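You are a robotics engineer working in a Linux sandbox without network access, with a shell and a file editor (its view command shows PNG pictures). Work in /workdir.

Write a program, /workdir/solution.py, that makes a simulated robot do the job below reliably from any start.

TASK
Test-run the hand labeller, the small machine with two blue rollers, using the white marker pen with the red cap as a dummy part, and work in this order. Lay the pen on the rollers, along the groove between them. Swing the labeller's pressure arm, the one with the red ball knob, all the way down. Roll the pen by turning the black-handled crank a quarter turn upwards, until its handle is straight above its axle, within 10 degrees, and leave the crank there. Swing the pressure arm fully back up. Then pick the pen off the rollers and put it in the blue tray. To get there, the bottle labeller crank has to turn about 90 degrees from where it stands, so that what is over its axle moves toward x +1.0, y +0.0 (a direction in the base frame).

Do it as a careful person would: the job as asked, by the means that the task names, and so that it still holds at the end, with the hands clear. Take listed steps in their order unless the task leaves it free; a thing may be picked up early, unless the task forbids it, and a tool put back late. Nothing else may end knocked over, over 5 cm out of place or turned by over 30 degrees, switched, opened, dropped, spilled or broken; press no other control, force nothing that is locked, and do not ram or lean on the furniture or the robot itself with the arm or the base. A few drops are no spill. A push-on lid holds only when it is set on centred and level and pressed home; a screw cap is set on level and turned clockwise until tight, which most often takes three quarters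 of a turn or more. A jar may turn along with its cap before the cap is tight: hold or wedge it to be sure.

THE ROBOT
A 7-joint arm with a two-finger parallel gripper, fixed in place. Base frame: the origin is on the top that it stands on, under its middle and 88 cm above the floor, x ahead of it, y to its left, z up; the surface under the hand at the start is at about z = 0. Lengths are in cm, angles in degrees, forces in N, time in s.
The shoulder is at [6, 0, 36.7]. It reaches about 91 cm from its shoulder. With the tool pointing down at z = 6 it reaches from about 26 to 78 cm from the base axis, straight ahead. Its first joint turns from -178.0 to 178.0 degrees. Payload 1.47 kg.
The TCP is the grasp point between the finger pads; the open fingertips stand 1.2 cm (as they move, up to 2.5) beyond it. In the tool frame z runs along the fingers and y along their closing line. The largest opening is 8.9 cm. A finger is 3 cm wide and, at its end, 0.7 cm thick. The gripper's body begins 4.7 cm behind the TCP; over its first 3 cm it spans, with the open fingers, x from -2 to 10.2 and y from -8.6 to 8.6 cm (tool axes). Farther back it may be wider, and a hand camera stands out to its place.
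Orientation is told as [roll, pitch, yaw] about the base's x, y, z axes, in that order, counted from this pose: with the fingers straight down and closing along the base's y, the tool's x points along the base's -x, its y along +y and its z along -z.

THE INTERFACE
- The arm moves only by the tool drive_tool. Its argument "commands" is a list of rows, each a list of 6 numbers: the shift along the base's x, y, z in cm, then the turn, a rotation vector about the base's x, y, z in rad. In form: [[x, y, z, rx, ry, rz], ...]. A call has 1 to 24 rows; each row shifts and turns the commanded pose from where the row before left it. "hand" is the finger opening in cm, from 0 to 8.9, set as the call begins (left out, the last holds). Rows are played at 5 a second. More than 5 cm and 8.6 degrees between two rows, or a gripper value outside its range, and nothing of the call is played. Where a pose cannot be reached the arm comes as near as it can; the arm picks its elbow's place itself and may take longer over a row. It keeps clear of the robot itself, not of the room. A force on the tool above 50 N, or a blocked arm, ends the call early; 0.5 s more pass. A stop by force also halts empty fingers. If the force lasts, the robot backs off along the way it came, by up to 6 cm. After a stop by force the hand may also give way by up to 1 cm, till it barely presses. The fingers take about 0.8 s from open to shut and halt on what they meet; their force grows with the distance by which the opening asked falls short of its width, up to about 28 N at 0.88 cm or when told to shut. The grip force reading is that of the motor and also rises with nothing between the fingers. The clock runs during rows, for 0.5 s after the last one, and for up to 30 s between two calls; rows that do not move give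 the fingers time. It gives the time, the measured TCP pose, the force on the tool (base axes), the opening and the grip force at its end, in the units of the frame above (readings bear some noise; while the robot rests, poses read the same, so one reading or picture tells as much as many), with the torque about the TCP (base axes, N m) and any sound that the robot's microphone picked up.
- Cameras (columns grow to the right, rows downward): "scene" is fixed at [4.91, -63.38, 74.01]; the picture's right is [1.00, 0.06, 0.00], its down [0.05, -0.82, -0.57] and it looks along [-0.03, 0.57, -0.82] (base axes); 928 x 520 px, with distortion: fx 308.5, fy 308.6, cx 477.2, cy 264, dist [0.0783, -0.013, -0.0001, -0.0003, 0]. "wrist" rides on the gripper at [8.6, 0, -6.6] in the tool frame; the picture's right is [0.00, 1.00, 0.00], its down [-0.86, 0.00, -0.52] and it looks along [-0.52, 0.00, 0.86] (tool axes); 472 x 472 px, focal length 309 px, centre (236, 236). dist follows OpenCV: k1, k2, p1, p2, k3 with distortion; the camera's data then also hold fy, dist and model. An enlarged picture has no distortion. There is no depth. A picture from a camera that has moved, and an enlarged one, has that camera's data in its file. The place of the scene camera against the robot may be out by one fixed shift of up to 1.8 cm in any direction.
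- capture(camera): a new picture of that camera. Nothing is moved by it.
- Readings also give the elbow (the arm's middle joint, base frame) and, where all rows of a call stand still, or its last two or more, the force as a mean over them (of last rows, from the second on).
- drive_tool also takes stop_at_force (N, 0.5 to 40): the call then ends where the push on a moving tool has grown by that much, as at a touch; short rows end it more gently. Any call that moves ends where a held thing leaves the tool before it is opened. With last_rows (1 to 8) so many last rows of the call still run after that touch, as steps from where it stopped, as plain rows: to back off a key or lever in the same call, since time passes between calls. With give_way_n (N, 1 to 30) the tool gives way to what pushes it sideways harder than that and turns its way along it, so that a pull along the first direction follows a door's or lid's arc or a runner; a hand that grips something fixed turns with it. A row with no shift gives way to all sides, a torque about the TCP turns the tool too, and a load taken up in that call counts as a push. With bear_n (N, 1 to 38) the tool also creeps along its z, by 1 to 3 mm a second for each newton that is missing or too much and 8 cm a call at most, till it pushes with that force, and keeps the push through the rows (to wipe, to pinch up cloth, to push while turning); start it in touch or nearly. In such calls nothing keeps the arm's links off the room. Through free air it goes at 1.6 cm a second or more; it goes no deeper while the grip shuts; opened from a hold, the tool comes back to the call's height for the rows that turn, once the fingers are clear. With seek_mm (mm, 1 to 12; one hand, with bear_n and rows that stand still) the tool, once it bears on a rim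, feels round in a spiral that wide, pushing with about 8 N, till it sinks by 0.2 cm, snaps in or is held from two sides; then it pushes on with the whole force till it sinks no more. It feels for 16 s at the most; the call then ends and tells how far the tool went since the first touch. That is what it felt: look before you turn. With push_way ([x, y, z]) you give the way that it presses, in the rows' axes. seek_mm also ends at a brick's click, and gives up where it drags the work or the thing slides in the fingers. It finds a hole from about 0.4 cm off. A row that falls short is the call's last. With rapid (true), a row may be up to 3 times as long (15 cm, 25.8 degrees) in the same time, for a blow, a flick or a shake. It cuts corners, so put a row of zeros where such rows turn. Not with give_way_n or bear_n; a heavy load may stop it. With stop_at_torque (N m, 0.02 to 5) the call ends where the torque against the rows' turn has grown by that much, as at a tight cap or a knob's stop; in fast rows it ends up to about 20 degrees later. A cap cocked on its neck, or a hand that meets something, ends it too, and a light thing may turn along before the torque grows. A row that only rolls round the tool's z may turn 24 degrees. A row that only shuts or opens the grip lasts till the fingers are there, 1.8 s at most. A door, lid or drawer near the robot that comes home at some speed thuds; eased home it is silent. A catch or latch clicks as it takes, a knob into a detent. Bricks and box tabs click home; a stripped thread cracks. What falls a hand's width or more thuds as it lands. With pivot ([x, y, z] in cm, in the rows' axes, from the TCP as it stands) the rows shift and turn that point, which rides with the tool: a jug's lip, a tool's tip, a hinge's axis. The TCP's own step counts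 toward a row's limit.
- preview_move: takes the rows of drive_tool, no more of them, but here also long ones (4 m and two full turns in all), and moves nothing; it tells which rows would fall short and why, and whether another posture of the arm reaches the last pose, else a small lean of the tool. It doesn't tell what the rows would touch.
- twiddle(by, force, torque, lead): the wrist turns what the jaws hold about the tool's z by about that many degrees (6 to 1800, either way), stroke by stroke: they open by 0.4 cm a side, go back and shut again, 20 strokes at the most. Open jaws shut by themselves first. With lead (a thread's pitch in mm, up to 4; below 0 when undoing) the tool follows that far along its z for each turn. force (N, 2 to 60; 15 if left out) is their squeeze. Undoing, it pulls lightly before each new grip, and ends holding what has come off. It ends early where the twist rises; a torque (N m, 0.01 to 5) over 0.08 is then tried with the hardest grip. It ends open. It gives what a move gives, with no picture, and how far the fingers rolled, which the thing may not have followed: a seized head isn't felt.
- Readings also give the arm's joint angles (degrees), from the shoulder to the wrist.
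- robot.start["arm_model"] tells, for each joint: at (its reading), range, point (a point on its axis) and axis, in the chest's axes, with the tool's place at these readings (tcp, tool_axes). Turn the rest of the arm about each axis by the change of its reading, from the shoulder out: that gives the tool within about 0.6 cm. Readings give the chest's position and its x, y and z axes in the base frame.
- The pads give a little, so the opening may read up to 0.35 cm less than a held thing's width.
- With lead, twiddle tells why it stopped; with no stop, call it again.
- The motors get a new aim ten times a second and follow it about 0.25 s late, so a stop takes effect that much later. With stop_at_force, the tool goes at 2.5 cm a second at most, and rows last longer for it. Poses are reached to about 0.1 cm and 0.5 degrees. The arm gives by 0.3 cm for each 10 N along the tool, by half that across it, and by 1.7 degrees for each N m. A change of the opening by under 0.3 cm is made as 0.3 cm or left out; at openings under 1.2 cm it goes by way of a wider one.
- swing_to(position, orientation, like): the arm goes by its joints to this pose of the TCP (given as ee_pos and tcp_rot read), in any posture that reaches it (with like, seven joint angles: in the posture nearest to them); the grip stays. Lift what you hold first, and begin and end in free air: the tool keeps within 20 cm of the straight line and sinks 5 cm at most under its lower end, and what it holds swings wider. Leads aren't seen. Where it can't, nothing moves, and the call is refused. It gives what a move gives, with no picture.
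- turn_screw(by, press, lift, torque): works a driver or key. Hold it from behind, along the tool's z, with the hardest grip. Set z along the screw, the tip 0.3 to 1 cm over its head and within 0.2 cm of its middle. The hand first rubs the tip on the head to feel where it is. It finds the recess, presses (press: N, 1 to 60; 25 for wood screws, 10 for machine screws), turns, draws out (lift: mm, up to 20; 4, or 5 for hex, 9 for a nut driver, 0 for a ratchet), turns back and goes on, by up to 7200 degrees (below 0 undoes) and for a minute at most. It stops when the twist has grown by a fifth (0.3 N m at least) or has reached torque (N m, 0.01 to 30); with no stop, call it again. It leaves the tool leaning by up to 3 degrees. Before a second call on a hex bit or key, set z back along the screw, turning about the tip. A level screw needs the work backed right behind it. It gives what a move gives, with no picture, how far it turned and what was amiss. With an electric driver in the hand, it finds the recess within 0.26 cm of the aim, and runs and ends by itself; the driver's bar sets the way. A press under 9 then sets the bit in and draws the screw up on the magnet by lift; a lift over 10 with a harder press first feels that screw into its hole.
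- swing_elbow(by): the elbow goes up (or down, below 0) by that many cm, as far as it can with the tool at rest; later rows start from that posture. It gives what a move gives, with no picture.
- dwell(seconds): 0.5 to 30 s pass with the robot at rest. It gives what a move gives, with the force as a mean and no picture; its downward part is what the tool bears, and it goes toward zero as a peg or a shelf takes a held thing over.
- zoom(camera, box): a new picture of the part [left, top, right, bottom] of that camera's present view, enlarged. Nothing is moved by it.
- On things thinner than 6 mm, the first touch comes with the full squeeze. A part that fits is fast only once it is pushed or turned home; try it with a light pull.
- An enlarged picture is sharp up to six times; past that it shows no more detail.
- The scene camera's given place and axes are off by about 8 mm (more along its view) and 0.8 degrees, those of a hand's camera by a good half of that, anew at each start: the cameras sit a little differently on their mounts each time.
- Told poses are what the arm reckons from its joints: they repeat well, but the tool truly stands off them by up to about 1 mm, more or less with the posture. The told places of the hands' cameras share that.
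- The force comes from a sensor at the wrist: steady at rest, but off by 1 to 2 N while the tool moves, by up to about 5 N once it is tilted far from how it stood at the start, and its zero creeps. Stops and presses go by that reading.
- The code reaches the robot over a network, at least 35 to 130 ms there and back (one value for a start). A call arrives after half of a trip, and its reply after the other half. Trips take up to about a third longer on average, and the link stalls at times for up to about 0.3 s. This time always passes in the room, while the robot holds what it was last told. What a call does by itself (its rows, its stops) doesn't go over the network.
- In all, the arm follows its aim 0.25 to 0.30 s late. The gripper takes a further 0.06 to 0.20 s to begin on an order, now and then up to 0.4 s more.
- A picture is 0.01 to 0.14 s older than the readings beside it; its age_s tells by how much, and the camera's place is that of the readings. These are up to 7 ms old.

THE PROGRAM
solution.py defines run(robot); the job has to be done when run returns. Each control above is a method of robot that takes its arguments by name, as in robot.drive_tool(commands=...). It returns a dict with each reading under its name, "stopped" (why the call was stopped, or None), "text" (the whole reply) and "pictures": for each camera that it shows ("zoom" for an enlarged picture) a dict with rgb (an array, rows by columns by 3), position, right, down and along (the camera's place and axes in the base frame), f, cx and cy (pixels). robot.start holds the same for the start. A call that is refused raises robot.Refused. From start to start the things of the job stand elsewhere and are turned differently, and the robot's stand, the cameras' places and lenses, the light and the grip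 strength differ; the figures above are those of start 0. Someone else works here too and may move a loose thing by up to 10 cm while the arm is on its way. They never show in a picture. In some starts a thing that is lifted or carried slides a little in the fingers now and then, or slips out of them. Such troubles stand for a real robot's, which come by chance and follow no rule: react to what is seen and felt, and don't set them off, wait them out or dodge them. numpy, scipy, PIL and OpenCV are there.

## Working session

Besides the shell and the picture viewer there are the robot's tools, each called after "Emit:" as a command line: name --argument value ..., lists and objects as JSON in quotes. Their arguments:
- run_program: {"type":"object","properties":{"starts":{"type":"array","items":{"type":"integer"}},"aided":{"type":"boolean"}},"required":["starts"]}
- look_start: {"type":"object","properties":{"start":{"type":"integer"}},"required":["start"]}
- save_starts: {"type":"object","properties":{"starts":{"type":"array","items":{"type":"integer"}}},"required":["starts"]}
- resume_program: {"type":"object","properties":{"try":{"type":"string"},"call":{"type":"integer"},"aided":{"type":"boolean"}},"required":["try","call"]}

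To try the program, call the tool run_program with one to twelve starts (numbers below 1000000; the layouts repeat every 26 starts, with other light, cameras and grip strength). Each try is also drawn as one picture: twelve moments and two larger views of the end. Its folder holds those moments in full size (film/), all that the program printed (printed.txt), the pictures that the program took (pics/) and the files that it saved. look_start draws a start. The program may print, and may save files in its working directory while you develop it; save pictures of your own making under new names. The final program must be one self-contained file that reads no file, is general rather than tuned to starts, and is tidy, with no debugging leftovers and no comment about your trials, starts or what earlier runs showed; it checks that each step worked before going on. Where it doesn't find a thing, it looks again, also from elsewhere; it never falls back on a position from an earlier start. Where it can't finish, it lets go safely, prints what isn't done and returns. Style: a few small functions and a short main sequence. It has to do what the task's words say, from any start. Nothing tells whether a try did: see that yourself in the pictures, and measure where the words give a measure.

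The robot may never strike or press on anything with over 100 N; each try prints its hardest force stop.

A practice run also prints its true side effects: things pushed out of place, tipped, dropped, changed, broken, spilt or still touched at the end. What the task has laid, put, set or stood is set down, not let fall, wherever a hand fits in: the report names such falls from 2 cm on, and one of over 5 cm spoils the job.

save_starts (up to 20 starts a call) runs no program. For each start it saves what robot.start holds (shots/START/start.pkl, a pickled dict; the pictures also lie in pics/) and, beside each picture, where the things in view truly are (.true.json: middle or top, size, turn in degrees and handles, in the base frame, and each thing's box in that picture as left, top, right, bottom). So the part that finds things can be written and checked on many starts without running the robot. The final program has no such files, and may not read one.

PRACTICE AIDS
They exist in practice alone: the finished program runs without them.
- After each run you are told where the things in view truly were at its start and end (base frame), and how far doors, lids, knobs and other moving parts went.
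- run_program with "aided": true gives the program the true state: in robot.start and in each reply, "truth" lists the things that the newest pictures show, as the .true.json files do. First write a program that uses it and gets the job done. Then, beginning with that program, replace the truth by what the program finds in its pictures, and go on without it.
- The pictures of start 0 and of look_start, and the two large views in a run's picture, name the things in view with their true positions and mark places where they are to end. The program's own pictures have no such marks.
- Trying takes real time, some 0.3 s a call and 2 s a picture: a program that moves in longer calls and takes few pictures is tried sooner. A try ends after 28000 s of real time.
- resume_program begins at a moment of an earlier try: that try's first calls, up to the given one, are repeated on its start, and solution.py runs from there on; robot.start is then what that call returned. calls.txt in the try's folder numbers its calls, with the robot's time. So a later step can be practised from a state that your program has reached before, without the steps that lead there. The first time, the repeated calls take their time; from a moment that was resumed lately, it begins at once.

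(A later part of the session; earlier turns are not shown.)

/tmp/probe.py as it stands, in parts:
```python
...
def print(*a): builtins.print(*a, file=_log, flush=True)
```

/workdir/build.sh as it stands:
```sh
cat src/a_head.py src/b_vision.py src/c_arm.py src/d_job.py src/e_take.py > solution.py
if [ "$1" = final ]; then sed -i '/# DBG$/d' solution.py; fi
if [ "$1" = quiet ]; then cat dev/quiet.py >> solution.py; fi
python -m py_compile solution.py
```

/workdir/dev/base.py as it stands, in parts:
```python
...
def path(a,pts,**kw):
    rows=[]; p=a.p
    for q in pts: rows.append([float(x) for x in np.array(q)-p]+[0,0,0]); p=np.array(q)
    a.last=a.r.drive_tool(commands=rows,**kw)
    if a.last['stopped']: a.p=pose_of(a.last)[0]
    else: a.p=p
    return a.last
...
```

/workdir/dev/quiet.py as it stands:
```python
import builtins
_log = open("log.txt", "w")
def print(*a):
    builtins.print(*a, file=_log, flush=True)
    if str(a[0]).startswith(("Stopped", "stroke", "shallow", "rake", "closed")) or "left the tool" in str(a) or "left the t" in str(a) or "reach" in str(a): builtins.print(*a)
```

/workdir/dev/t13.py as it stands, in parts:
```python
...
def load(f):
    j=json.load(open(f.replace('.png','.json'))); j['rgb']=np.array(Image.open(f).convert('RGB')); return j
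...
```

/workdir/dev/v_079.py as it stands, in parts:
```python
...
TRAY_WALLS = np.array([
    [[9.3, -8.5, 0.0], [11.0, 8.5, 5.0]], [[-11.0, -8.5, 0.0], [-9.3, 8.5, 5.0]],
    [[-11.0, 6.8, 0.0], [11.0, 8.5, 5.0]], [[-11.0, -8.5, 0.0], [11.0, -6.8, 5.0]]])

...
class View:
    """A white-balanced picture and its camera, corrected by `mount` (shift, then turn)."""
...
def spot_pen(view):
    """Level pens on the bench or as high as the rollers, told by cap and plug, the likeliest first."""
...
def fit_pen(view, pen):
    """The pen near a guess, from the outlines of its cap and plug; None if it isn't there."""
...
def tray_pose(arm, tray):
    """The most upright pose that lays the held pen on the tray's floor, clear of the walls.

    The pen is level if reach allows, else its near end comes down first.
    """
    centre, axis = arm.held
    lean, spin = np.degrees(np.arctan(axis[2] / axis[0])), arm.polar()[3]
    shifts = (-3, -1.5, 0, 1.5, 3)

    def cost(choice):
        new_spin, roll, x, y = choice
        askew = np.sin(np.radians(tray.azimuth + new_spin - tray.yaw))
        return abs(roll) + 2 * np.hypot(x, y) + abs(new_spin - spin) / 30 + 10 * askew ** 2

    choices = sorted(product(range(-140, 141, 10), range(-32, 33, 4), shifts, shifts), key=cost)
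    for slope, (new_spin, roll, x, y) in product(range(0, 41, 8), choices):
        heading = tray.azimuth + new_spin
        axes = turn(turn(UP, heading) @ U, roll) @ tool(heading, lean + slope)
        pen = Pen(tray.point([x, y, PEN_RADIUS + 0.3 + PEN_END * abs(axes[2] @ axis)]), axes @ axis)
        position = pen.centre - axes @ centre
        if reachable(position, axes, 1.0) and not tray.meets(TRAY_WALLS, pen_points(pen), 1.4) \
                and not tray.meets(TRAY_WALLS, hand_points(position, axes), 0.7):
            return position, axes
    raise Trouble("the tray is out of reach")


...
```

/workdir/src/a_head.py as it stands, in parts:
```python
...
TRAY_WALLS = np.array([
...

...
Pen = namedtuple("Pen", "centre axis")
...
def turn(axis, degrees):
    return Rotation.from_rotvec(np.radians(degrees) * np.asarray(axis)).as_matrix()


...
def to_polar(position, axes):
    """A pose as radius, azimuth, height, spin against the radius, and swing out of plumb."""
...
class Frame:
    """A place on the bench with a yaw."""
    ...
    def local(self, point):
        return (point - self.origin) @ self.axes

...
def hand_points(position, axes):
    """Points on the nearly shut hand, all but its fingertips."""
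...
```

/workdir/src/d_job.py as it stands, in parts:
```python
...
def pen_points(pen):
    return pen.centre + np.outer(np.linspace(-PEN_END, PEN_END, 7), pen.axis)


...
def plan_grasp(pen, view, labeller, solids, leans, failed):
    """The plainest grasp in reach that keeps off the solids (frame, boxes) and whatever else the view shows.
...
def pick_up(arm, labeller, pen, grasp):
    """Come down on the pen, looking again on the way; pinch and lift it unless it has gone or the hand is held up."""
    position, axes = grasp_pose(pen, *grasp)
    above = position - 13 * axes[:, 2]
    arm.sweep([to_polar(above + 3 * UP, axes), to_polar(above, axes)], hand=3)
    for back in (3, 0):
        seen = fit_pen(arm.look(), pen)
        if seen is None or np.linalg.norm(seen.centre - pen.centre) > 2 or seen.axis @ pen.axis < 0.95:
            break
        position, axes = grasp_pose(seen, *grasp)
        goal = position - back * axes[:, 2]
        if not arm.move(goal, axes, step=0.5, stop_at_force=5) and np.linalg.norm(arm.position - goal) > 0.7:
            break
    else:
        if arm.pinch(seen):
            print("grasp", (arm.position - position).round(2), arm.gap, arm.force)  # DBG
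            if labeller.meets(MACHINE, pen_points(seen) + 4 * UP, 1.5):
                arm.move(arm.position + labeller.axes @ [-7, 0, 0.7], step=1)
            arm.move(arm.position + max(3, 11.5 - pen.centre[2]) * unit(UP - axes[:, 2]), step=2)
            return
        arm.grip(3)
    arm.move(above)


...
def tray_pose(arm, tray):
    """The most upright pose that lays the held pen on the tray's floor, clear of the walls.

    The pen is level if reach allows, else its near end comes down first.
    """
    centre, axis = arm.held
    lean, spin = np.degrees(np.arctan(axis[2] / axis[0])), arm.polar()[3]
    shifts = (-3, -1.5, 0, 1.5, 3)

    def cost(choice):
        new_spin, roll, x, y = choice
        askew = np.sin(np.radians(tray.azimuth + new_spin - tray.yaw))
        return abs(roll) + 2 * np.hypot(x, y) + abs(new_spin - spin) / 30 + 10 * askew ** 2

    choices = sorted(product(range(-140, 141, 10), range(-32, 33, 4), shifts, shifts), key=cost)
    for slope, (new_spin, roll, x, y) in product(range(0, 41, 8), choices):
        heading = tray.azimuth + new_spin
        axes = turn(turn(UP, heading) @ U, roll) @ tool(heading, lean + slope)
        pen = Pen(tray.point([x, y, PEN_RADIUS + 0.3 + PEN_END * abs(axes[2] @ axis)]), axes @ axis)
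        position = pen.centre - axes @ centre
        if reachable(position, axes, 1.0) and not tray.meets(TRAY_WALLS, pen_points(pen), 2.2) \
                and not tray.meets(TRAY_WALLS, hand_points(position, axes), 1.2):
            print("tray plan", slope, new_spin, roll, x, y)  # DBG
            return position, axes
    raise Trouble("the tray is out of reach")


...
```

```bash
cd /workdir && python - <<'E'
from dev.sub import sub
sub('src/a_head.py',
('''    [[9.3, -8.5, 0.0], [11.0, 8.5, 5.0]], [[-11.0, -8.5, 0.0], [-9.3, 8.5, 5.0]],
    [[-11.0, 6.8, 0.0], [11.0, 8.5, 5.0]], [[-11.0, -8.5, 0.0], [11.0, -6.8, 5.0]]])''',
'''    [[10.1, -8.5, 0.0], [11.0, 8.5, 5.0]], [[-11.0, -8.5, 0.0], [-10.1, 8.5, 5.0]],
    [[-11.0, 7.6, 0.0], [11.0, 8.5, 5.0]], [[-11.0, -8.5, 0.0], [11.0, -7.6, 5.0]]])'''))
sub('src/d_job.py',
('pen_points(pen), 1.4)','pen_points(pen), 2.2)'),
('hand_points(position, axes), 0.7)','hand_points(position, axes), 1.2)'),
('np.linalg.norm(arm.position - goal) > 0.4','np.linalg.norm(arm.position - goal) > 0.7'))
E
sh build.sh final
cat > dev/t16.py <<'E'
import sys,glob,json,types,importlib.util; sys.path.insert(0,'.')
import numpy as np, solution as S
from itertools import product
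from PIL import Image
sp=importlib.util.spec_from_file_location('O','dev/v_079.py'); O=importlib.util.module_from_spec(sp); sp.loader.exec_module(O)
A=S.Frame(57,-40,0); F=S.Frame(82.7,2.1,-45)
for s,lab,tray in ((8,F,S.Frame(32,16.1,-68)),(13,A,S.Frame(21.8,-58.6,-78)),(21,A,S.Frame(10.1,-79.4,-19))):
    f=sorted(glob.glob(f'runs/082_start{s}/pics/*_wrist.png'))[-1]
    j=json.load(open(f[:-4]+'.json')); j['rgb']=np.array(Image.open(f).convert('RGB')); v=S.View(j)
    pen=S.fit_pen(v,S.spot_pen(v)[0])
    print(s,tray.local(pen.centre).round(1),S.plan_grasp(pen,v,lab,[(lab,S.MACHINE),(tray,S.TRAY_WALLS)],[10,22,34],[]))
for s in range(26):
    t=[t for f in glob.glob(f'shots/{s}/pics/*.true.json') for t in json.load(open(f))['things'] if t['name']=='catch tray']
    if not t: print(s,'-'); continue
    out=[]
    for M in (O,S):
        tray=M.Frame(*t[0]['centre'][:2],t[0]['yaw']); lean=18 if s in (8,16,24) else 0
        arm=types.SimpleNamespace(held=M.Pen(np.array([-0.5,0,1.9]),M.turn(M.V,-lean)@M.U),polar=lambda:np.array([0,0,0,-46.]))
        p,a=M.tray_pose(arm,tray); out.append(np.r_[tray.local(p).round(1),M.to_polar(p,a)[3].round(),np.degrees(np.arccos(-a[2,2])).round()])
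    if np.abs(out[0]-out[1]).max()>0.01: print(s,*out)
E
python dev/t16.py
```

```text
8 [3.5 5.6 1.1] (10, True, 24, 0)
13 [-2.5  4.9  0.6] (10, False, 12, 0)
21 [1.4 3.1 1.2] None
1 [  2.3   1.    2.9 -88.   24. ] [  0.6  -0.4   3.9 -81.   21. ]
2 [ -3.1  -0.7   3.  -70.   16. ] [ -1.7  -0.8   3.  -70.   20. ]
5 [   0.5   -1.7    3.1 -120.     8. ] [   0.5   -0.3    3.  -120.    12. ]
12 [   1.4    0.7    3.  -101.    16. ] [  1.2  -0.7   3.  -81.   20. ]
15 [ 0.7  0.3  3.  70.  16. ] [ -0.5  -0.9   3.  -80.   20. ]
20 -
22 [  1.3   0.6   3.  -70.   12. ] [  1.2   0.6   3.  -60.   12. ]/workdir/dev/t16.py:19: RuntimeWarning: invalid value encountered in arccos
  p,a=M.tray_pose(arm,tray); out.append(np.r_[tray.local(p).round(1),M.to_polar(p,a)[3].round(),np.degrees(np.arccos(-a[2,2])).round()])
```

```bash
cd /workdir && sh build.sh quiet && cat dev/rim.py >> solution.py && python -m py_compile solution.py && echo ok
```

```text
ok
```

Emit:
run_program --starts '[8,10,13,4]'

```text
start 8: the program ran to its end; ended at 137 s after 79 calls; force stops 0; side effects: marker is still touched; picture: runs/083_start8/film.png
truly, at the start (base frame, cm): marker pen middle [62.4, 14.0, 0.9], turned -48.0 degrees; bottle labeller rollers top [82.7, 2.1, 6.7], turned -135.0 degrees; bottle labeller pressure arm middle [87.8, -3.0, 20.6], turned to -0.0 degrees (shut 0.0, open 85.0); bottle labeller crank middle [77.9, 1.6, 6.0], turned to 90.0 degrees (shut 0.0, open 360.0); catch tray middle [32.0, 16.1, 2.5], turned -68.0 degrees; pill bottle middle [57.3, 29.0, 4.9], turned -85.0 degrees
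truly, at the end (base frame, cm): marker pen middle [34.3, 13.9, 16.2], turned 29.0 degrees; bottle labeller rollers top [82.7, 2.1, 6.7], turned -135.0 degrees; bottle labeller pressure arm middle [87.8, -3.0, 20.6], turned to -0.0 degrees (shut 0.0, open 85.0); bottle labeller crank middle [77.9, 1.6, 6.0], turned to 90.0 degrees (shut 0.0, open 360.0); catch tray middle [32.0, 16.1, 2.5], turned -68.0 degrees; pill bottle middle [57.3, 29.0, 4.9], turned -85.0 degrees; record pad middle [16.6, -15.2, 0.5], turned -132.0 degrees; sample dish middle [31.8, -21.9, 0.7], turned -135.0 degrees; bottle cap middle [69.3, 29.7, 9.3], turned -106.0 degrees
truly, parts that move: bottle labeller pressure arm turns from 0 (shut) to 85 (open) degrees: -0 at the start, -0 to -0 on the way, -0 at the end; bottle labeller crank turns from 0 (shut) to 360 (open) degrees: 90 at the start, 90 to 90 on the way, 90 at the end; thickness gauge plunger slides from 0 (shut) to 50 (open) mm: 49.9 at the start, 49.9 to 49.9 on the way, 49.9 at the end; syrup filler lever turns from 0 (shut) to 60 (open) degrees: -0 at the start, -0 to -0 on the way, -0 at the end; vial crimper lever turns from 0 (shut) to 70 (open) degrees: -0 at the start, -0 to -0 on the way, -0 at the end; bottle labeller idle roller turns from 0 (shut) to 360 (open) degrees: 0 at the start, 0 to 0 on the way, 0 at the end; vial crimper ram slides from 0 (shut) to 45 (open) mm: -0 at the start, -0 to -0 on the way, -0 at the end; syrup filler stroke dial turns from 0 (shut) to 180 (open) degrees: 90 at the start, 90 to 90 on the way, 90 at the end
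harness: moved tray found [-0.5  1.1  0. ]
harness: let fall 9.3 [array([ -5.7, -11.6,   0.9])]
Stopped the pen could not be set down in the tray

start 10: the program ran to its end; ended at 167 s after 106 calls; force stops 0; side effects: none; picture: runs/083_start10/film.png
truly, at the start (base frame, cm): marker pen middle [31.0, -44.5, 0.9], turned 116.0 degrees; bottle labeller rollers top [57.0, -40.0, 6.7], turned -90.0 degrees; bottle labeller pressure arm middle [64.2, -40.0, 20.6], turned to -0.0 degrees (shut 0.0, open 85.0); bottle labeller crank middle [54.0, -43.8, 6.0], turned to 90.0 degrees (shut 0.0, open 360.0); catch tray middle [22.4, -69.9, 2.5], turned 87.0 degrees; vial crimper lever middle [52.8, -17.4, 30.0], turned to -0.0 degrees (shut 0.0, open 70.0); vial crimper ram middle [54.5, -11.0, 16.6], slid to -0.0 (shut 0.0, open 4.5); bottle cap middle [28.0, -30.0, 9.3], turned -61.0 degrees; desiccant canister middle [35.8, -16.5, 1.0], turned -107.0 degrees; bottle cap middle [20.0, -21.0, 9.3], turned 155.0 degrees; desiccant canister middle [36.1, -20.9, 1.0], turned -162.0 degrees; uncrimped vial middle [27.3, -4.8, 3.2], turned -159.0 degrees; serum vial middle [49.0, 9.5, 3.2], turned 24.0 degrees; desiccant canister middle [36.0, -25.4, 1.0], turned 16.0 degrees; uncrimped vial middle [27.3, 0.9, 3.2], turned 132.0 degrees; tray middle [45.0, 6.5, 1.3], turned -90.0 degrees
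truly, at the end (base frame, cm): marker pen middle [22.4, -69.9, 1.4], turned 83.0 degrees; bottle labeller rollers top [57.0, -40.0, 6.7], turned -90.0 degrees; bottle labeller pressure arm middle [64.2, -40.0, 20.6], turned to -0.0 degrees (shut 0.0, open 85.0); bottle labeller crank middle [54.0, -43.8, 6.0], turned to 90.0 degrees (shut 0.0, open 360.0); catch tray middle [22.4, -70.8, 2.5], turned 87.0 degrees; pill bottle middle [20.0, -39.0, 4.9], turned -40.0 degrees; sample dish middle [38.0, -93.0, 0.7], turned -90.0 degrees; bottle cap middle [28.0, -30.0, 9.3], turned -61.0 degrees; pill bottle middle [28.0, -30.0, 4.9], turned -61.0 degrees
truly, parts that move: bottle labeller pressure arm turns from 0 (shut) to 85 (open) degrees: -0 at the start, -0 to -0 on the way, -0 at the end; bottle labeller crank turns from 0 (shut) to 360 (open) degrees: 90 at the start, 90 to 90 on the way, 90 at the end; vial crimper lever turns from 0 (shut) to 70 (open) degrees: -0 at the start, -0 to -0 on the way, -0 at the end; vial crimper ram slides from 0 (shut) to 45 (open) mm: -0 at the start, -0 to -0 on the way, -0 at the end; bottle labeller idle roller turns from 0 (shut) to 360 (open) degrees: 0 at the start, 0 to 0 on the way, 0 at the end; syrup filler stroke dial turns from 0 (shut) to 180 (open) degrees: 90 at the start, 90 to 90 on the way, 90 at the end; thickness gauge data key slides from 0 (shut) to 3 (open) mm: -0 at the start, -0 to -0 on the way, -0 at the end; syrup filler lever turns from 0 (shut) to 60 (open) degrees: -0 at the start, -0 to -0 on the way, -0 at the end
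harness: moved tray found [-0.6  2.5  0. ]
harness: let fall 6.4 [array([ 5.5, -2.3,  0.9]), array([ 4.8, -2.4,  7.9])]
stowed

start 13: the program ran to its end; ended at 128 s after 82 calls; force stops 0; side effects: none; picture: runs/083_start13/film.png
truly, at the start (base frame, cm): marker pen middle [41.7, -44.4, 0.9], turned 46.0 degrees; bottle labeller rollers top [57.0, -40.0, 6.7], turned -90.0 degrees; bottle labeller pressure arm middle [64.2, -40.0, 20.6], turned to -0.0 degrees (shut 0.0, open 85.0); bottle labeller crank middle [54.0, -43.8, 6.0], turned to 90.0 degrees (shut 0.0, open 360.0); catch tray middle [21.6, -58.4, 2.5], turned -78.0 degrees
truly, at the end (base frame, cm): marker pen middle [21.8, -58.6, 1.4], turned 95.0 degrees; bottle labeller rollers top [57.0, -40.0, 6.7], turned -90.0 degrees; bottle labeller pressure arm middle [64.2, -40.0, 20.6], turned to -0.0 degrees (shut 0.0, open 85.0); bottle labeller crank middle [54.0, -43.8, 6.0], turned to 90.0 degrees (shut 0.0, open 360.0); catch tray middle [21.7, -58.8, 2.5], turned -80.0 degrees; pill bottle middle [20.0, -39.0, 4.9], turned -40.0 degrees; bottle cap middle [28.0, -30.0, 9.3], turned -61.0 degrees; pill bottle middle [28.0, -30.0, 4.9], turned -61.0 degrees; bottle cap middle [20.0, -21.0, 9.3], turned 155.0 degrees; desiccant canister middle [36.0, -25.4, 1.0], turned 16.0 degrees; pill bottle middle [20.0, -21.0, 4.9], turned 155.0 degrees
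truly, parts that move: bottle labeller pressure arm turns from 0 (shut) to 85 (open) degrees: -0 at the start, -0 to -0 on the way, -0 at the end; bottle labeller crank turns from 0 (shut) to 360 (open) degrees: 90 at the start, 90 to 90 on the way, 90 at the end; vial crimper lever turns from 0 (shut) to 70 (open) degrees: -0 at the start, -0 to -0 on the way, -0 at the end; vial crimper ram slides from 0 (shut) to 45 (open) mm: -0 at the start, -0 to -0 on the way, 0 at the end; bottle labeller idle roller turns from 0 (shut) to 360 (open) degrees: 0 at the start, 0 to 0 on the way, 0 at the end; syrup filler stroke dial turns from 0 (shut) to 180 (open) degrees: 90 at the start, 90 to 90 on the way, 90 at the end
harness: moved tray found [0.3 0.4 0. ]
harness: let fall 4.8 [array([ 3.5, -5.3,  0.9])]
stowed

start 4: the program ran to its end; ended at 111 s after 68 calls; force stops 0; side effects: catch tray was pushed out of place; marker is still touched; catch tray is still touched; marker was dropped, not set down; marker pen was let fall 10 cm into its place; picture: runs/083_start4/film.png
truly, at the start (base frame, cm): marker pen middle [32.6, -44.9, 0.9], turned 13.0 degrees; bottle labeller rollers top [57.0, -40.0, 6.7], turned -90.0 degrees; bottle labeller pressure arm middle [64.2, -40.0, 20.6], turned to -0.0 degrees (shut 0.0, open 85.0); bottle labeller crank middle [54.0, -43.8, 6.0], turned to 90.0 degrees (shut 0.0, open 360.0); catch tray middle [12.0, -65.6, 2.5], turned -179.0 degrees
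truly, at the end (base frame, cm): marker pen middle [13.8, -62.4, 15.2], turned -6.0 degrees; bottle labeller rollers top [57.0, -40.0, 6.7], turned -90.0 degrees; bottle labeller pressure arm middle [64.2, -40.0, 20.6], turned to -0.0 degrees (shut 0.0, open 85.0); bottle labeller crank middle [54.0, -43.8, 6.0], turned to 90.0 degrees (shut 0.0, open 360.0); catch tray middle [9.3, -69.5, 15.9], turned 175.0 degrees; pill bottle middle [20.0, -39.0, 4.9], turned -40.0 degrees; bottle cap middle [28.0, -30.0, 9.3], turned -61.0 degrees; pill bottle middle [28.0, -30.0, 4.9], turned -61.0 degrees; record pad middle [22.5, -99.0, 0.5], turned -87.0 degrees; bottle cap middle [20.0, -21.0, 9.3], turned 155.0 degrees; pill bottle middle [20.0, -21.0, 4.9], turned 155.0 degrees
truly, parts that move: bottle labeller pressure arm turns from 0 (shut) to 85 (open) degrees: -0 at the start, -0 to -0 on the way, -0 at the end; bottle labeller crank turns from 0 (shut) to 360 (open) degrees: 90 at the start, 90 to 90 on the way, 90 at the end; vial crimper lever turns from 0 (shut) to 70 (open) degrees: -0 at the start, -0 to -0 on the way, -0 at the end; vial crimper ram slides from 0 (shut) to 45 (open) mm: -0 at the start, -0 to -0 on the way, -0 at the end; bottle labeller idle roller turns from 0 (shut) to 360 (open) degrees: 0 at the start, 0 to 0 on the way, 0 at the end; syrup filler stroke dial turns from 0 (shut) to 180 (open) degrees: 90 at the start, 90 to 90 on the way, 90 at the end
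harness: moved tray found [-0.6  0.4  0. ]
harness: let fall 9.6 [array([3.6, 7. , 0.9])]
   stop: stopped in row 3: the held thing left the too [ 10.06 -61.85  16.94] [-0.3  0.7 -2.1]
Stopped what was held left the fingers
```

```bash
cd /workdir && for s in 8 4; do echo "== $s"; grep -v "^pen scores\|^view\|^elbow\|swing\|labeller" runs/083_start$s/log.txt | cut -c1-120 | tail -26; done; echo "== 10"; grep "tray seen\|^tray " runs/083_start10/log.txt; python - <<'E'
from PIL import Image, ImageDraw
import glob
im=Image.new('RGB',(400*3,400*2))
for i,(s,k) in enumerate([(8,-3),(8,-2),(8,-1),(4,-3),(4,-2),(4,-1)]):
    f=sorted(glob.glob(f'runs/083_start{s}/pics/*_wrist.png'))[k]
    a=Image.open(f).convert('RGB').resize((400,400)); ImageDraw.Draw(a).text((4,4),f[5:],fill=(255,255,0)); im.paste(a,(400*(i%3),400*(i//3)))
im.save('dev/m/f083.png')
E
```

```text
== 8
fit [31.6 17.   1.2] 0.87
grasp [-0.05  0.04  0.08] 1.68 [-0.3  0.5  0.8]
tray plan 0 -110 0 0 0
fit [45.  14.5  1. ] 0.92
plan [((True, 24, -4.5), 71), ((True, 20, -4.5), 75)]
fit [45.4 14.6  2.1] 0.96
fit [45.3 14.7  1.8] 0.97
grasp [ 0.04  0.02 -0.  ] 1.65 [-0.4  1.4  0.6]
tray plan 0 80 0 0 0
tray scores [0.83]
tray seen 16 wrist [ 2.5 -1.8  0. ]
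tray plan 0 0 0 0 0
tray scores [0.97]
tray seen 16 wrist [-3.3  1.5  0. ]
tray plan 0 70 0 0 0
tray scores [0.83]
tray seen 16 wrist [ 0.1 -2.4  0. ]
tray plan 0 0 0 0 0
tray scores [0.77]
tray seen 16 wrist [0.5 2.5 0. ]
tray plan 0 80 0 0 0
tray scores [0.83]
tray seen 16 wrist [ 2.7 -1.9  0. ]
tray plan 0 0 0 0 0
tray scores [0.97]
tray seen 16 wrist [-3.4  1.8  0. ]
== 4
fit [ 32.5 -44.7   0.7] 0.79
grasp [ 0.03 -0.02  0.05] 1.68 [0.  0.3 0.5]
tray plan 0 -90 0 0 0
tray scores [0.88]
tray seen 16 wrist [-3.9 -9.   0. ]
tray plan 0 -90 0 0 0
tray scores [0.86]
tray seen 16 wrist [-0.4 -0.8  0. ]
fit [ 11.7 -65.1  17. ] 0.89
in hand [-0.58  0.17  2.32] [-0.969 -0.008 -0.245]
tray plan 0 -90 0 0 0
   stop: stopped in row 8: the force on the tool chang [ 11.54 -65.46   3.77] [-0.2  0.5  0.7]
tray touch [-0.02 -0.09  0.21] [-0.2  0.5  0.7]
fit [ 11.6 -65.5   0.9] 0.85
plan [((False, 0, 0), 34), ((False, 4, 0), 35)]
fit [ 11.4 -65.5   1.2] 0.56
fit [ 11.4 -65.3   1.1] 0.99
grasp [ 0.03 -0.08  0.24] 1.68 [-0.2 -0.5  2.6]
tray plan 0 -90 0 0 0
fit [ 15.9 -58.5   0.8] 0.72
plan [((False, 8, -4.5), 68), ((False, 12, -4.5), 68)]
fit [ 15.9 -58.7   0.6] 0.88
fit [ 16.4 -58.7   0.4] 0.83
grasp [ 0.01  0.03 -0.08] 2.11 [0.8 0.7 0. ]
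tray plan 0 -100 0 0 0
   stop: stopped in row 3: the held thing left the too [ 10.06 -61.85  16.94] [-0.3  0.7 -2.1]
== 10
tray scores []
tray scores [0.57, 0.4]
tray scores [1.0]
tray plan 0 -40 0 0 0
tray scores [0.79]
tray seen 16 wrist [-8.4 -3.7  0. ]
tray plan 0 -110 0 0 0
tray scores [0.94]
tray seen 16 wrist [-0.2 -1.9  0. ]
tray plan 0 -100 0 0 0
tray touch [ 0.02 -0.04  0.1 ] [ 0.2 -0.3 -0.4]
tray plan 0 -20 0 0 0
tray plan 0 -20 0 0 0
tray scores [0.95]
tray seen 16 wrist [ 0.7 -0.7  0. ]
tray plan 0 -20 0 0 0
tray touch [ 0.01 -0.06 -0.02] [0.1 0.3 0.7]
```

View /workdir/dev/m/f083.png

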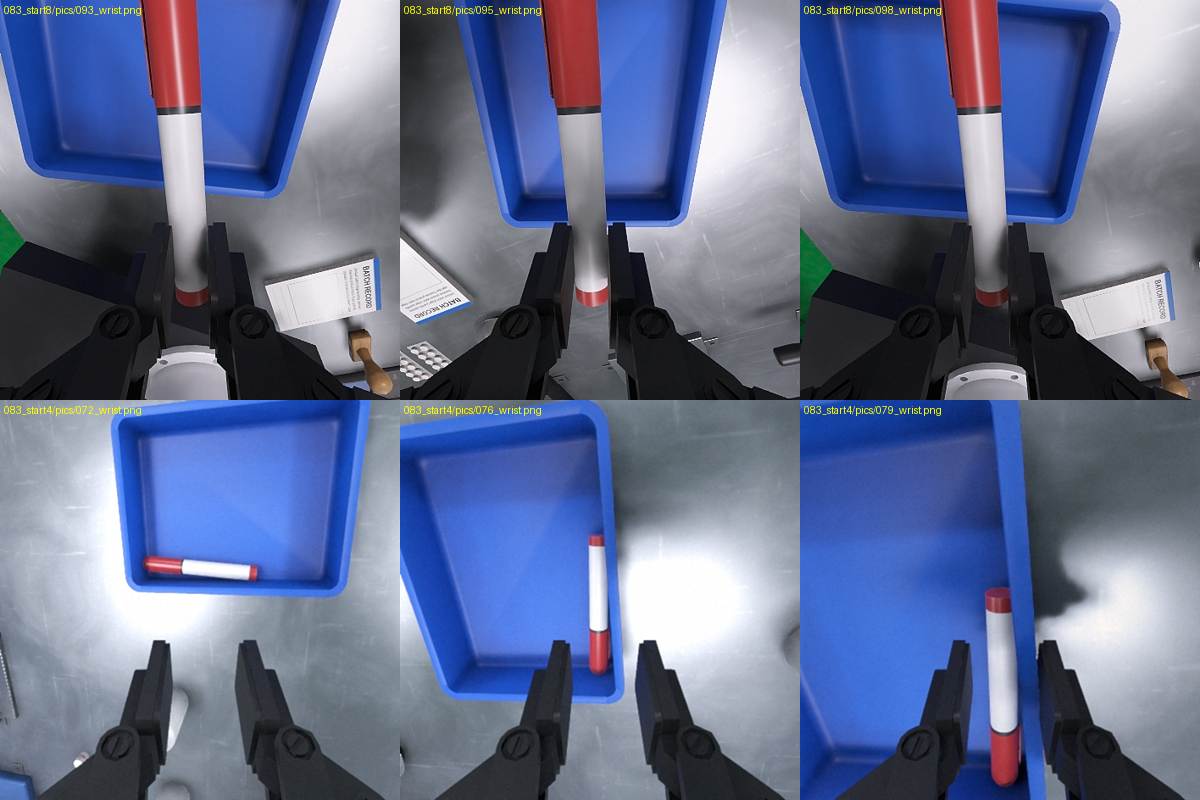

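```bash
cd /workdir && cat build.sh && wc -l src/*.py && cat src/a_head.py src/e_take.py
```

```text
cat src/a_head.py src/b_vision.py src/c_arm.py src/d_job.py src/e_take.py > solution.py
if [ "$1" = final ]; then sed -i '/# DBG$/d' solution.py; fi
if [ "$1" = quiet ]; then cat dev/quiet.py >> solution.py; fi
python -m py_compile solution.py
  180 src/a_head.py
  245 src/b_vision.py
  143 src/c_arm.py
  363 src/d_job.py
  163 src/e_take.py
 1094 total
"""Test-run of the hand labeller with the marker pen as a dummy part.

The labeller's frame lies on the bench under the middle of the rollers: u points to the
machine's back, v along the rollers away from the crank, z up. Units are cm, degrees and N.
"""
from collections import namedtuple
from contextlib import suppress
from functools import partial
from itertools import product

import cv2
import numpy as np
from scipy.optimize import least_squares
from scipy.spatial.transform import Rotation

U, V, UP = np.eye(3)

SHOULDER = np.array([6.0, 0.0, 36.7])
ARM_SPAN, HAND_LENGTH, WRIST_OFFSET = 64.9, 24.7, 7.6
CAMERA = np.array([8.6, 0.0, -6.6])
FINGERTIP, PAD_HALF_WIDTH = 2.48, 1.5
HUB_RADIUS, HUB_HEIGHT = 35.0, 45.0
SWING_RADIUS, SWING_HEIGHT = 62.0, 47.0
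# Joint angles for a tool that faces outward. With the elbow out, the motors have more strength left for lifting.
ELBOW_UP, ELBOW_OUT = np.array([[0, 5, 0, 108, 0, 30, 0], [-72, 25, 88, 105, -52, 42, 32]], float)

ROLLER_U, ROLLER_Z, ROLLER_RADIUS, ROLLER_END = 2.07, 6.0, 1.33, 6.8
GROOVE, LEDGE = np.array([0.0, 0.0, 6.78]), np.array([3.3, 0.0, 7.85])
LEVER_PIVOT, LEVER_KNOB = np.array([7.2, 0.0, 13.4]), np.array([3.7, 0.0, 11.0])
KNOB_RADIUS, LEVER_UP, LEVER_DOWN = 1.3, 0.0, 85.0
KNOB_IN_PADS, LEVER_LEAD = np.array([-0.45, 0.0, 0.4]), 26.0
CRANK_AXLE, CRANK_HANDLE = np.array([-2.07, -14.5, 6.0]), np.array([-4.5, 0.0, 0.0])
HANDLE_WIDTH, CRANK_UP = 2.24, 90.0
PEN_RADIUS, PEN_END, PEN_ON_PLATE, PEN_ON_ROLLERS = 0.87, 6.75, 1.67, 7.9
CAP, PLUG, RED_RADIUS = (2.03, 6.55), (-6.0, -6.75), 0.82
TRAY_RIM = 5.0

# Solid parts as boxes, each from its lowest to its highest corner, in their own frames.
MACHINE = np.array([
    [[-3.4, -7.0, 4.6], [3.4, 7.0, 7.3]],
    [[-5.5, 7.0, 0.0], [8.5, 7.7, 7.5]],
    [[-5.5, -7.7, 0.0], [8.5, -7.0, 7.5]],
    [[-7.7, -16.3, 4.8], [-1.0, -7.7, 7.2]],
    [[-3.2, -16.3, 4.8], [-1.0, -9.5, 11.7]],
    [[5.9, -8.2, 18.5], [13.0, 8.2, 26.0]],
    [[5.9, 6.8, 0.0], [13.0, 8.2, 22.0]],
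    [[5.9, -8.2, 0.0], [13.0, -6.8, 22.0]]])
TRAY_WALLS = np.array([
    [[10.1, -8.5, 0.0], [11.0, 8.5, 5.0]], [[-11.0, -8.5, 0.0], [-10.1, 8.5, 5.0]],
    [[-11.0, 7.6, 0.0], [11.0, 8.5, 5.0]], [[-11.0, -8.5, 0.0], [11.0, -7.6, 5.0]]])

RED, ROLLER_BLUE, TRAY_BLUE = (-12, 12), (200, 214), (215, 232)
# A held pen hides an upright strip of the wrist picture, at most this wide.
HELD_PEN_PIXELS = 65

Pen = namedtuple("Pen", "centre axis")


class Trouble(Exception):
    """A step cannot go on."""


class OutOfReach(Trouble):
    """The arm fell short of a pose."""


class Dropped(Trouble):
    """The pen has left the fingers."""


# ---------------------------------------------------------------- geometry

def turn(axis, degrees):
    return Rotation.from_rotvec(np.radians(degrees) * np.asarray(axis)).as_matrix()


def wrap(degrees):
    return (degrees + 180) % 360 - 180


def bearing(vector):
    return np.degrees(np.arctan2(vector[1], vector[0]))


def unit(vector):
    return vector / np.linalg.norm(vector, axis=-1, keepdims=True)


def tool(heading, lean=0.0):
    """Fingers down, the camera's side towards `heading`, the fingers leaning to that side."""
    return turn(UP, heading) @ turn(V, -lean) @ np.diag([1.0, -1.0, -1.0])


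def reachable(position, axes, margin=1.5):
    wrist = position - HAND_LENGTH * axes[:, 2] - SHOULDER
    across = np.linalg.norm(np.cross(wrist, axes[:, 2])) - WRIST_OFFSET
    return np.hypot(wrist @ axes[:, 2], across) < ARM_SPAN - margin


def leaned_out(axes, target, offset):
    """The pose that has the tool's point `offset` at `target`, leaned outward as reach demands."""
    hinge = unit(np.cross(target - SHOULDER, UP))
    for degrees in range(0, 46, 3):
        leaned = turn(hinge, degrees) @ axes
        if reachable(target - leaned @ offset, leaned):
            return target - leaned @ offset, leaned
    raise Trouble("the place is out of reach")


def viewpoint(target, axes, distance):
    """The pose from which the wrist camera sees `target` well clear of the fingers."""
    return leaned_out(axes, target, CAMERA + distance * np.array([-0.4, 0.0, 0.92]))


def to_polar(position, axes):
    """A pose as radius, azimuth, height, spin against the radius, and swing out of plumb."""
    hinge = np.cross(-UP, axes[:, 2])
    swing = hinge / np.sinc(np.arccos(np.clip(-axes[2, 2], -1, 1)) / np.pi)
    heading = bearing(Rotation.from_rotvec(-swing).apply(axes[:, 0]))
    out = position - SHOULDER
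    return np.r_[np.hypot(*out[:2]), bearing(out), position[2], wrap(heading - bearing(out)), swing]


def from_polar(polar):
    radius, azimuth, height, spin = polar[:4]
    position = turn(UP, azimuth) @ [radius, 0, height] + SHOULDER * [1, 1, 0]
    return position, Rotation.from_rotvec(polar[4:]).as_matrix() @ tool(azimuth + spin)


def polar_path(stations):
    """Poses a row apart that lead from the first polar station through the others."""
    poses = []
    for start, end in zip(stations, stations[1:]):
        change = np.abs(end - start)
        length = np.hypot(change[0], change[2]) + np.radians(change[1]) * max(start[0], end[0])
        angle = abs((end - start)[[1, 3]].sum()) + np.degrees(np.linalg.norm(change[4:]))
        count = int(max(length / 3.9, angle / 7.4)) + 1
        poses += [from_polar(polar) for polar in np.linspace(start, end, count + 1)[1:]]
    return poses


class Frame:
    """A place on the bench with a yaw."""

    def __init__(self, x, y, yaw):
        self.origin, self.yaw, self.axes = np.array([x, y, 0.0]), yaw, turn(UP, yaw)
        self.azimuth = bearing(self.origin - SHOULDER)

    def point(self, local):
        return self.origin + np.asarray(local) @ self.axes.T

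    def local(self, point):
        return (point - self.origin) @ self.axes

    def meets(self, boxes, points, margin=0.4):
        local = self.local(points)[:, None]
        return ((local > boxes[:, 0] - margin) & (local < boxes[:, 1] + margin)).all(axis=2).any()


def grid(xs, ys, zs):
    return np.stack(np.meshgrid(xs, ys, zs, indexing="ij"), axis=-1).reshape(-1, 3)


def hand_points(position, axes):
    """Points on the nearly shut hand, all but its fingertips."""
    fingers = [grid([-1.5, 0, 1.5], [-y, y], z) for y, z in
               ((2.5, 0.5), (2.8, -0.7), (3.8, -2.2), (4.9, -3.5), (5.6, -4.8), (6.3, -6), (6.3, -8.5))]
    body = grid([-3.7, 0, 3.7], [-5.3, 0, 5.3], [-6.5, -9, -12, -15])
    camera = grid([6, 7.5, 9, 10.5], [-2.3, 0, 2.3], -6.3)
    return position + np.concatenate(fingers + [body, camera, grid(-5.5, [-2, 2], -8)]) @ axes.T


def knob_at(angle):
    return LEVER_PIVOT + turn(V, -angle) @ LEVER_KNOB


def handle_at(angle):
    return CRANK_AXLE + turn(V, angle) @ CRANK_HANDLE


# ---------------------------------------------------------------- working the machine

def read_angle(arm, measure, *details):
    """An angle measured in the wrist picture, if need be from further back."""
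    for _ in range(3):
        angle = measure(arm.look(), *details)
        if angle is not None:
            return angle
        arm.move(arm.position + arm.axes @ [0, 1.5, -3])
    raise Trouble("a handle of the labeller cannot be made out")


def knob_pose(labeller, angle, back=0.0):
    """The hand comes from the robot's side and rolls with the knob, so that a pad pushes it along its arc."""
    heading = (labeller.yaw + far_side(labeller)) / 2
    roll = np.copysign(np.interp(angle, [LEVER_UP, LEVER_DOWN], [11, 68]), labeller.local(SHOULDER)[1])
    for lean in range(35, 76, 5):
        if reachable(labeller.point(knob_at(LEVER_UP - 10)), tool(heading, lean), 1.3):
            axes = tool(heading, lean) @ turn(UP, roll)
            return labeller.point(knob_at(angle)) - axes @ (KNOB_IN_PADS + back * UP), axes
    raise Trouble("the pressure arm is out of reach")


def push_knob(arm, labeller, goal, way):
    """Lead the gripped knob to its stop with an aim that runs ahead of it; the angle that the hand got to."""
    def short():
        spoke = labeller.local(arm.position + arm.axes @ KNOB_IN_PADS) - LEVER_PIVOT
        return way * (goal - bearing(spoke[[0, 2]]) + bearing(LEVER_KNOB[[0, 2]]))

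    beyond, lag = -short(), 0.0
    while lag < LEVER_LEAD - 2 and arm.gap > 1.5 * KNOB_RADIUS:
        before = short()
        beyond += min(max(before, 0) + 2.5, LEVER_LEAD - lag)
        with suppress(Trouble):
            arm.move(*knob_pose(labeller, goal + way * beyond), step=0.5, pressing=True)
        lag = short() + beyond
        print("  leg", round(short(), 1), round(lag, 1), arm.gap, (arm.force @ labeller.axes).round(1), arm.joints)  # DBG
        if before < 2 and (before - short() < 1.5 or short() < -7 or np.linalg.norm(arm.force) > 38):
            break
    arm.move(arm.position, arm.aim[1], step=0.5, pressing=True)
    return goal - way * short()


def swing_lever(arm, labeller, start, goal):
    """Take the knob and swing the pressure arm on to its stop, until it is seen to be there."""
    way, angle = np.sign(goal - start), start
    for tolerance in (1.2, 1.2, 2.5, 2.5, 2.5, 2.5, 2.5):
        if way * (goal - angle) > 20:
            arm.swing(labeller.azimuth, knob_pose(labeller, angle)[1], ELBOW_OUT)
            arm.move(*knob_pose(labeller, angle, 8), hand=5.5)
        angle = read_angle(arm, lever_angle, labeller)
        if way * (goal - angle) < tolerance:
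            return
        arm.follow([knob_pose(labeller, angle, 8), knob_pose(labeller, angle)], step=1.5)
        arm.grip(0)
        print("knob grip", arm.gap, arm.force, arm.reply["finger_force"], arm.reply["joint angles"])  # DBG
        angle = push_knob(arm, labeller, goal, way)
        arm.grip(5.5)
        arm.move(arm.position - 8 * arm.axes[:, 2], step=2.5)
    raise Trouble("the pressure arm is not at its stop")


def turn_crank(arm, labeller):
    """Cage the handle loosely and lead it up until it is seen to stand above the axle."""
    axes = turn(labeller.axes[:, 1], -40) @ tool(labeller.yaw - 90)

    def pose(angle, back=1.0):
        return labeller.point(handle_at(angle)) - back * axes[:, 2], axes

    def lag(way):
        """By how many degrees the pushing pad is still short of the handle's upright place."""
        short = (labeller.point(handle_at(CRANK_UP)) - arm.position) @ -arm.axes[:, 1] * way
        return np.degrees((short + (arm.gap - HANDLE_WIDTH) / 2) / (4.5 * np.cos(np.radians(40))))

    arm.swing(labeller.azimuth, axes)
    arm.follow([(labeller.point([-15, -8, 24]), axes), pose(0, 10)], hand=4.5)
    for expected in (0, CRANK_UP, CRANK_UP, CRANK_UP, CRANK_UP):
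        angle = read_angle(arm, crank_angle, labeller, expected)
        if abs(angle - CRANK_UP) < 7:
            arm.move(labeller.point([-15, -8, 24]))
            return
        way, aim = np.sign(CRANK_UP - angle), CRANK_UP
        arm.follow([pose(angle, 10), pose(angle)], step=2)
        arm.grip(HANDLE_WIDTH + 0.35)
        print("crank grip", arm.gap, arm.force)  # DBG
        arm.follow([pose(a) for a in np.linspace(angle, aim, int(abs(aim - angle) / 5) + 2)], pressing=True)
        while lag(way) > 1.5 and abs(aim - CRANK_UP) < 35:
            aim += way * min(lag(way), 8)
            arm.move(*pose(aim), pressing=True, step=0.3)
        print("crank lag", round(aim), round(lag(way), 1), arm.gap, (arm.force @ labeller.axes).round(1))  # DBG
        arm.move(arm.position, axes, pressing=True, step=0.3)
        arm.grip(4.5)
        arm.move(*pose(CRANK_UP, 10), step=2.5)
    raise Trouble("the crank's handle is not above its axle")


# ---------------------------------------------------------------- the job

def lay_pen(arm, labeller):
    for _ in range(5):
        try:
            fetch_pen(arm, labeller, [(labeller, MACHINE)], [groove_lean(labeller, least=10)])
            set_in_groove(arm, labeller)
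        except Dropped:
            print("The pen has slipped; fetching it again.")
            arm.release()
        laid = pen_lying_at(arm.look(), labeller, GROOVE)
        back_out(arm, labeller, 24)
        if laid:
            return
    raise Trouble("the pen does not lie in the groove")


def stow_pen(arm, labeller):
    arm.swing(labeller.azimuth, tool(labeller.azimuth, 20))
    tray = find_tray(arm, labeller)
    print("tray", tray.origin.round(1), tray.yaw)  # DBG
    arm.via_hub(to_polar(*before_rollers(labeller, tool(far_side(labeller), 20), 22)))
    for attempt in range(5):
        try:
            if attempt == 0:
                take_off_rollers(arm, labeller)
            if not arm.held:
                fetch_pen(arm, labeller, [(labeller, MACHINE), (tray, TRAY_WALLS)], [10, 22, 34])
            tray = set_in_tray(arm, labeller, tray)
        except Dropped:
            print("The pen has slipped; fetching it again.")
            arm.release()
            back_out(arm, labeller, 24)
            continue
        if any(np.all(np.abs(tray.local(pen.centre)) < [9, 7, 2]) for pen in spot_pen(arm.look())):
            return
    raise Trouble("the pen does not lie in the tray")


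def let_go(arm, labeller):
    """Set a held pen down before the machine, open the fingers and draw the hand back."""
    if arm.held:
        with suppress(Dropped):
            back_out(arm, labeller, 20)
            axes = tool(far_side(labeller), groove_lean(labeller, least=10))
            arm.approach(*pinch_pose(labeller.point([-17, 0, 12]), axes))
            arm.move(*pinch_pose(labeller.point([-17, 0, 0]), axes), step=0.5, stop_at_force=3.5)
    arm.grip(min(arm.gap + 1.5, 8.9))
    arm.move(arm.position - 8 * arm.axes[:, 2], step=1, stop_at_force=8)


def run(robot):
    arm, labeller = Arm(robot), None
    steps = [("lay the pen on the rollers", lay_pen),
             ("swing the pressure arm down", partial(swing_lever, start=LEVER_UP, goal=LEVER_DOWN)),
             ("turn the crank", turn_crank),
             ("swing the pressure arm up", partial(swing_lever, start=LEVER_DOWN, goal=LEVER_UP)),
             ("put the pen in the tray", stow_pen)]
    try:
        labeller = find_labeller(arm)
        while steps:
            steps[0][1](arm, labeller)
            print("Done:", steps.pop(0)[0])
    except (Trouble, robot.Refused) as trouble:
        print(f"Stopped, as {trouble}. Not done:", "; ".join(name for name, _ in steps))
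        with suppress(Trouble, robot.Refused):
            let_go(arm, labeller)
```

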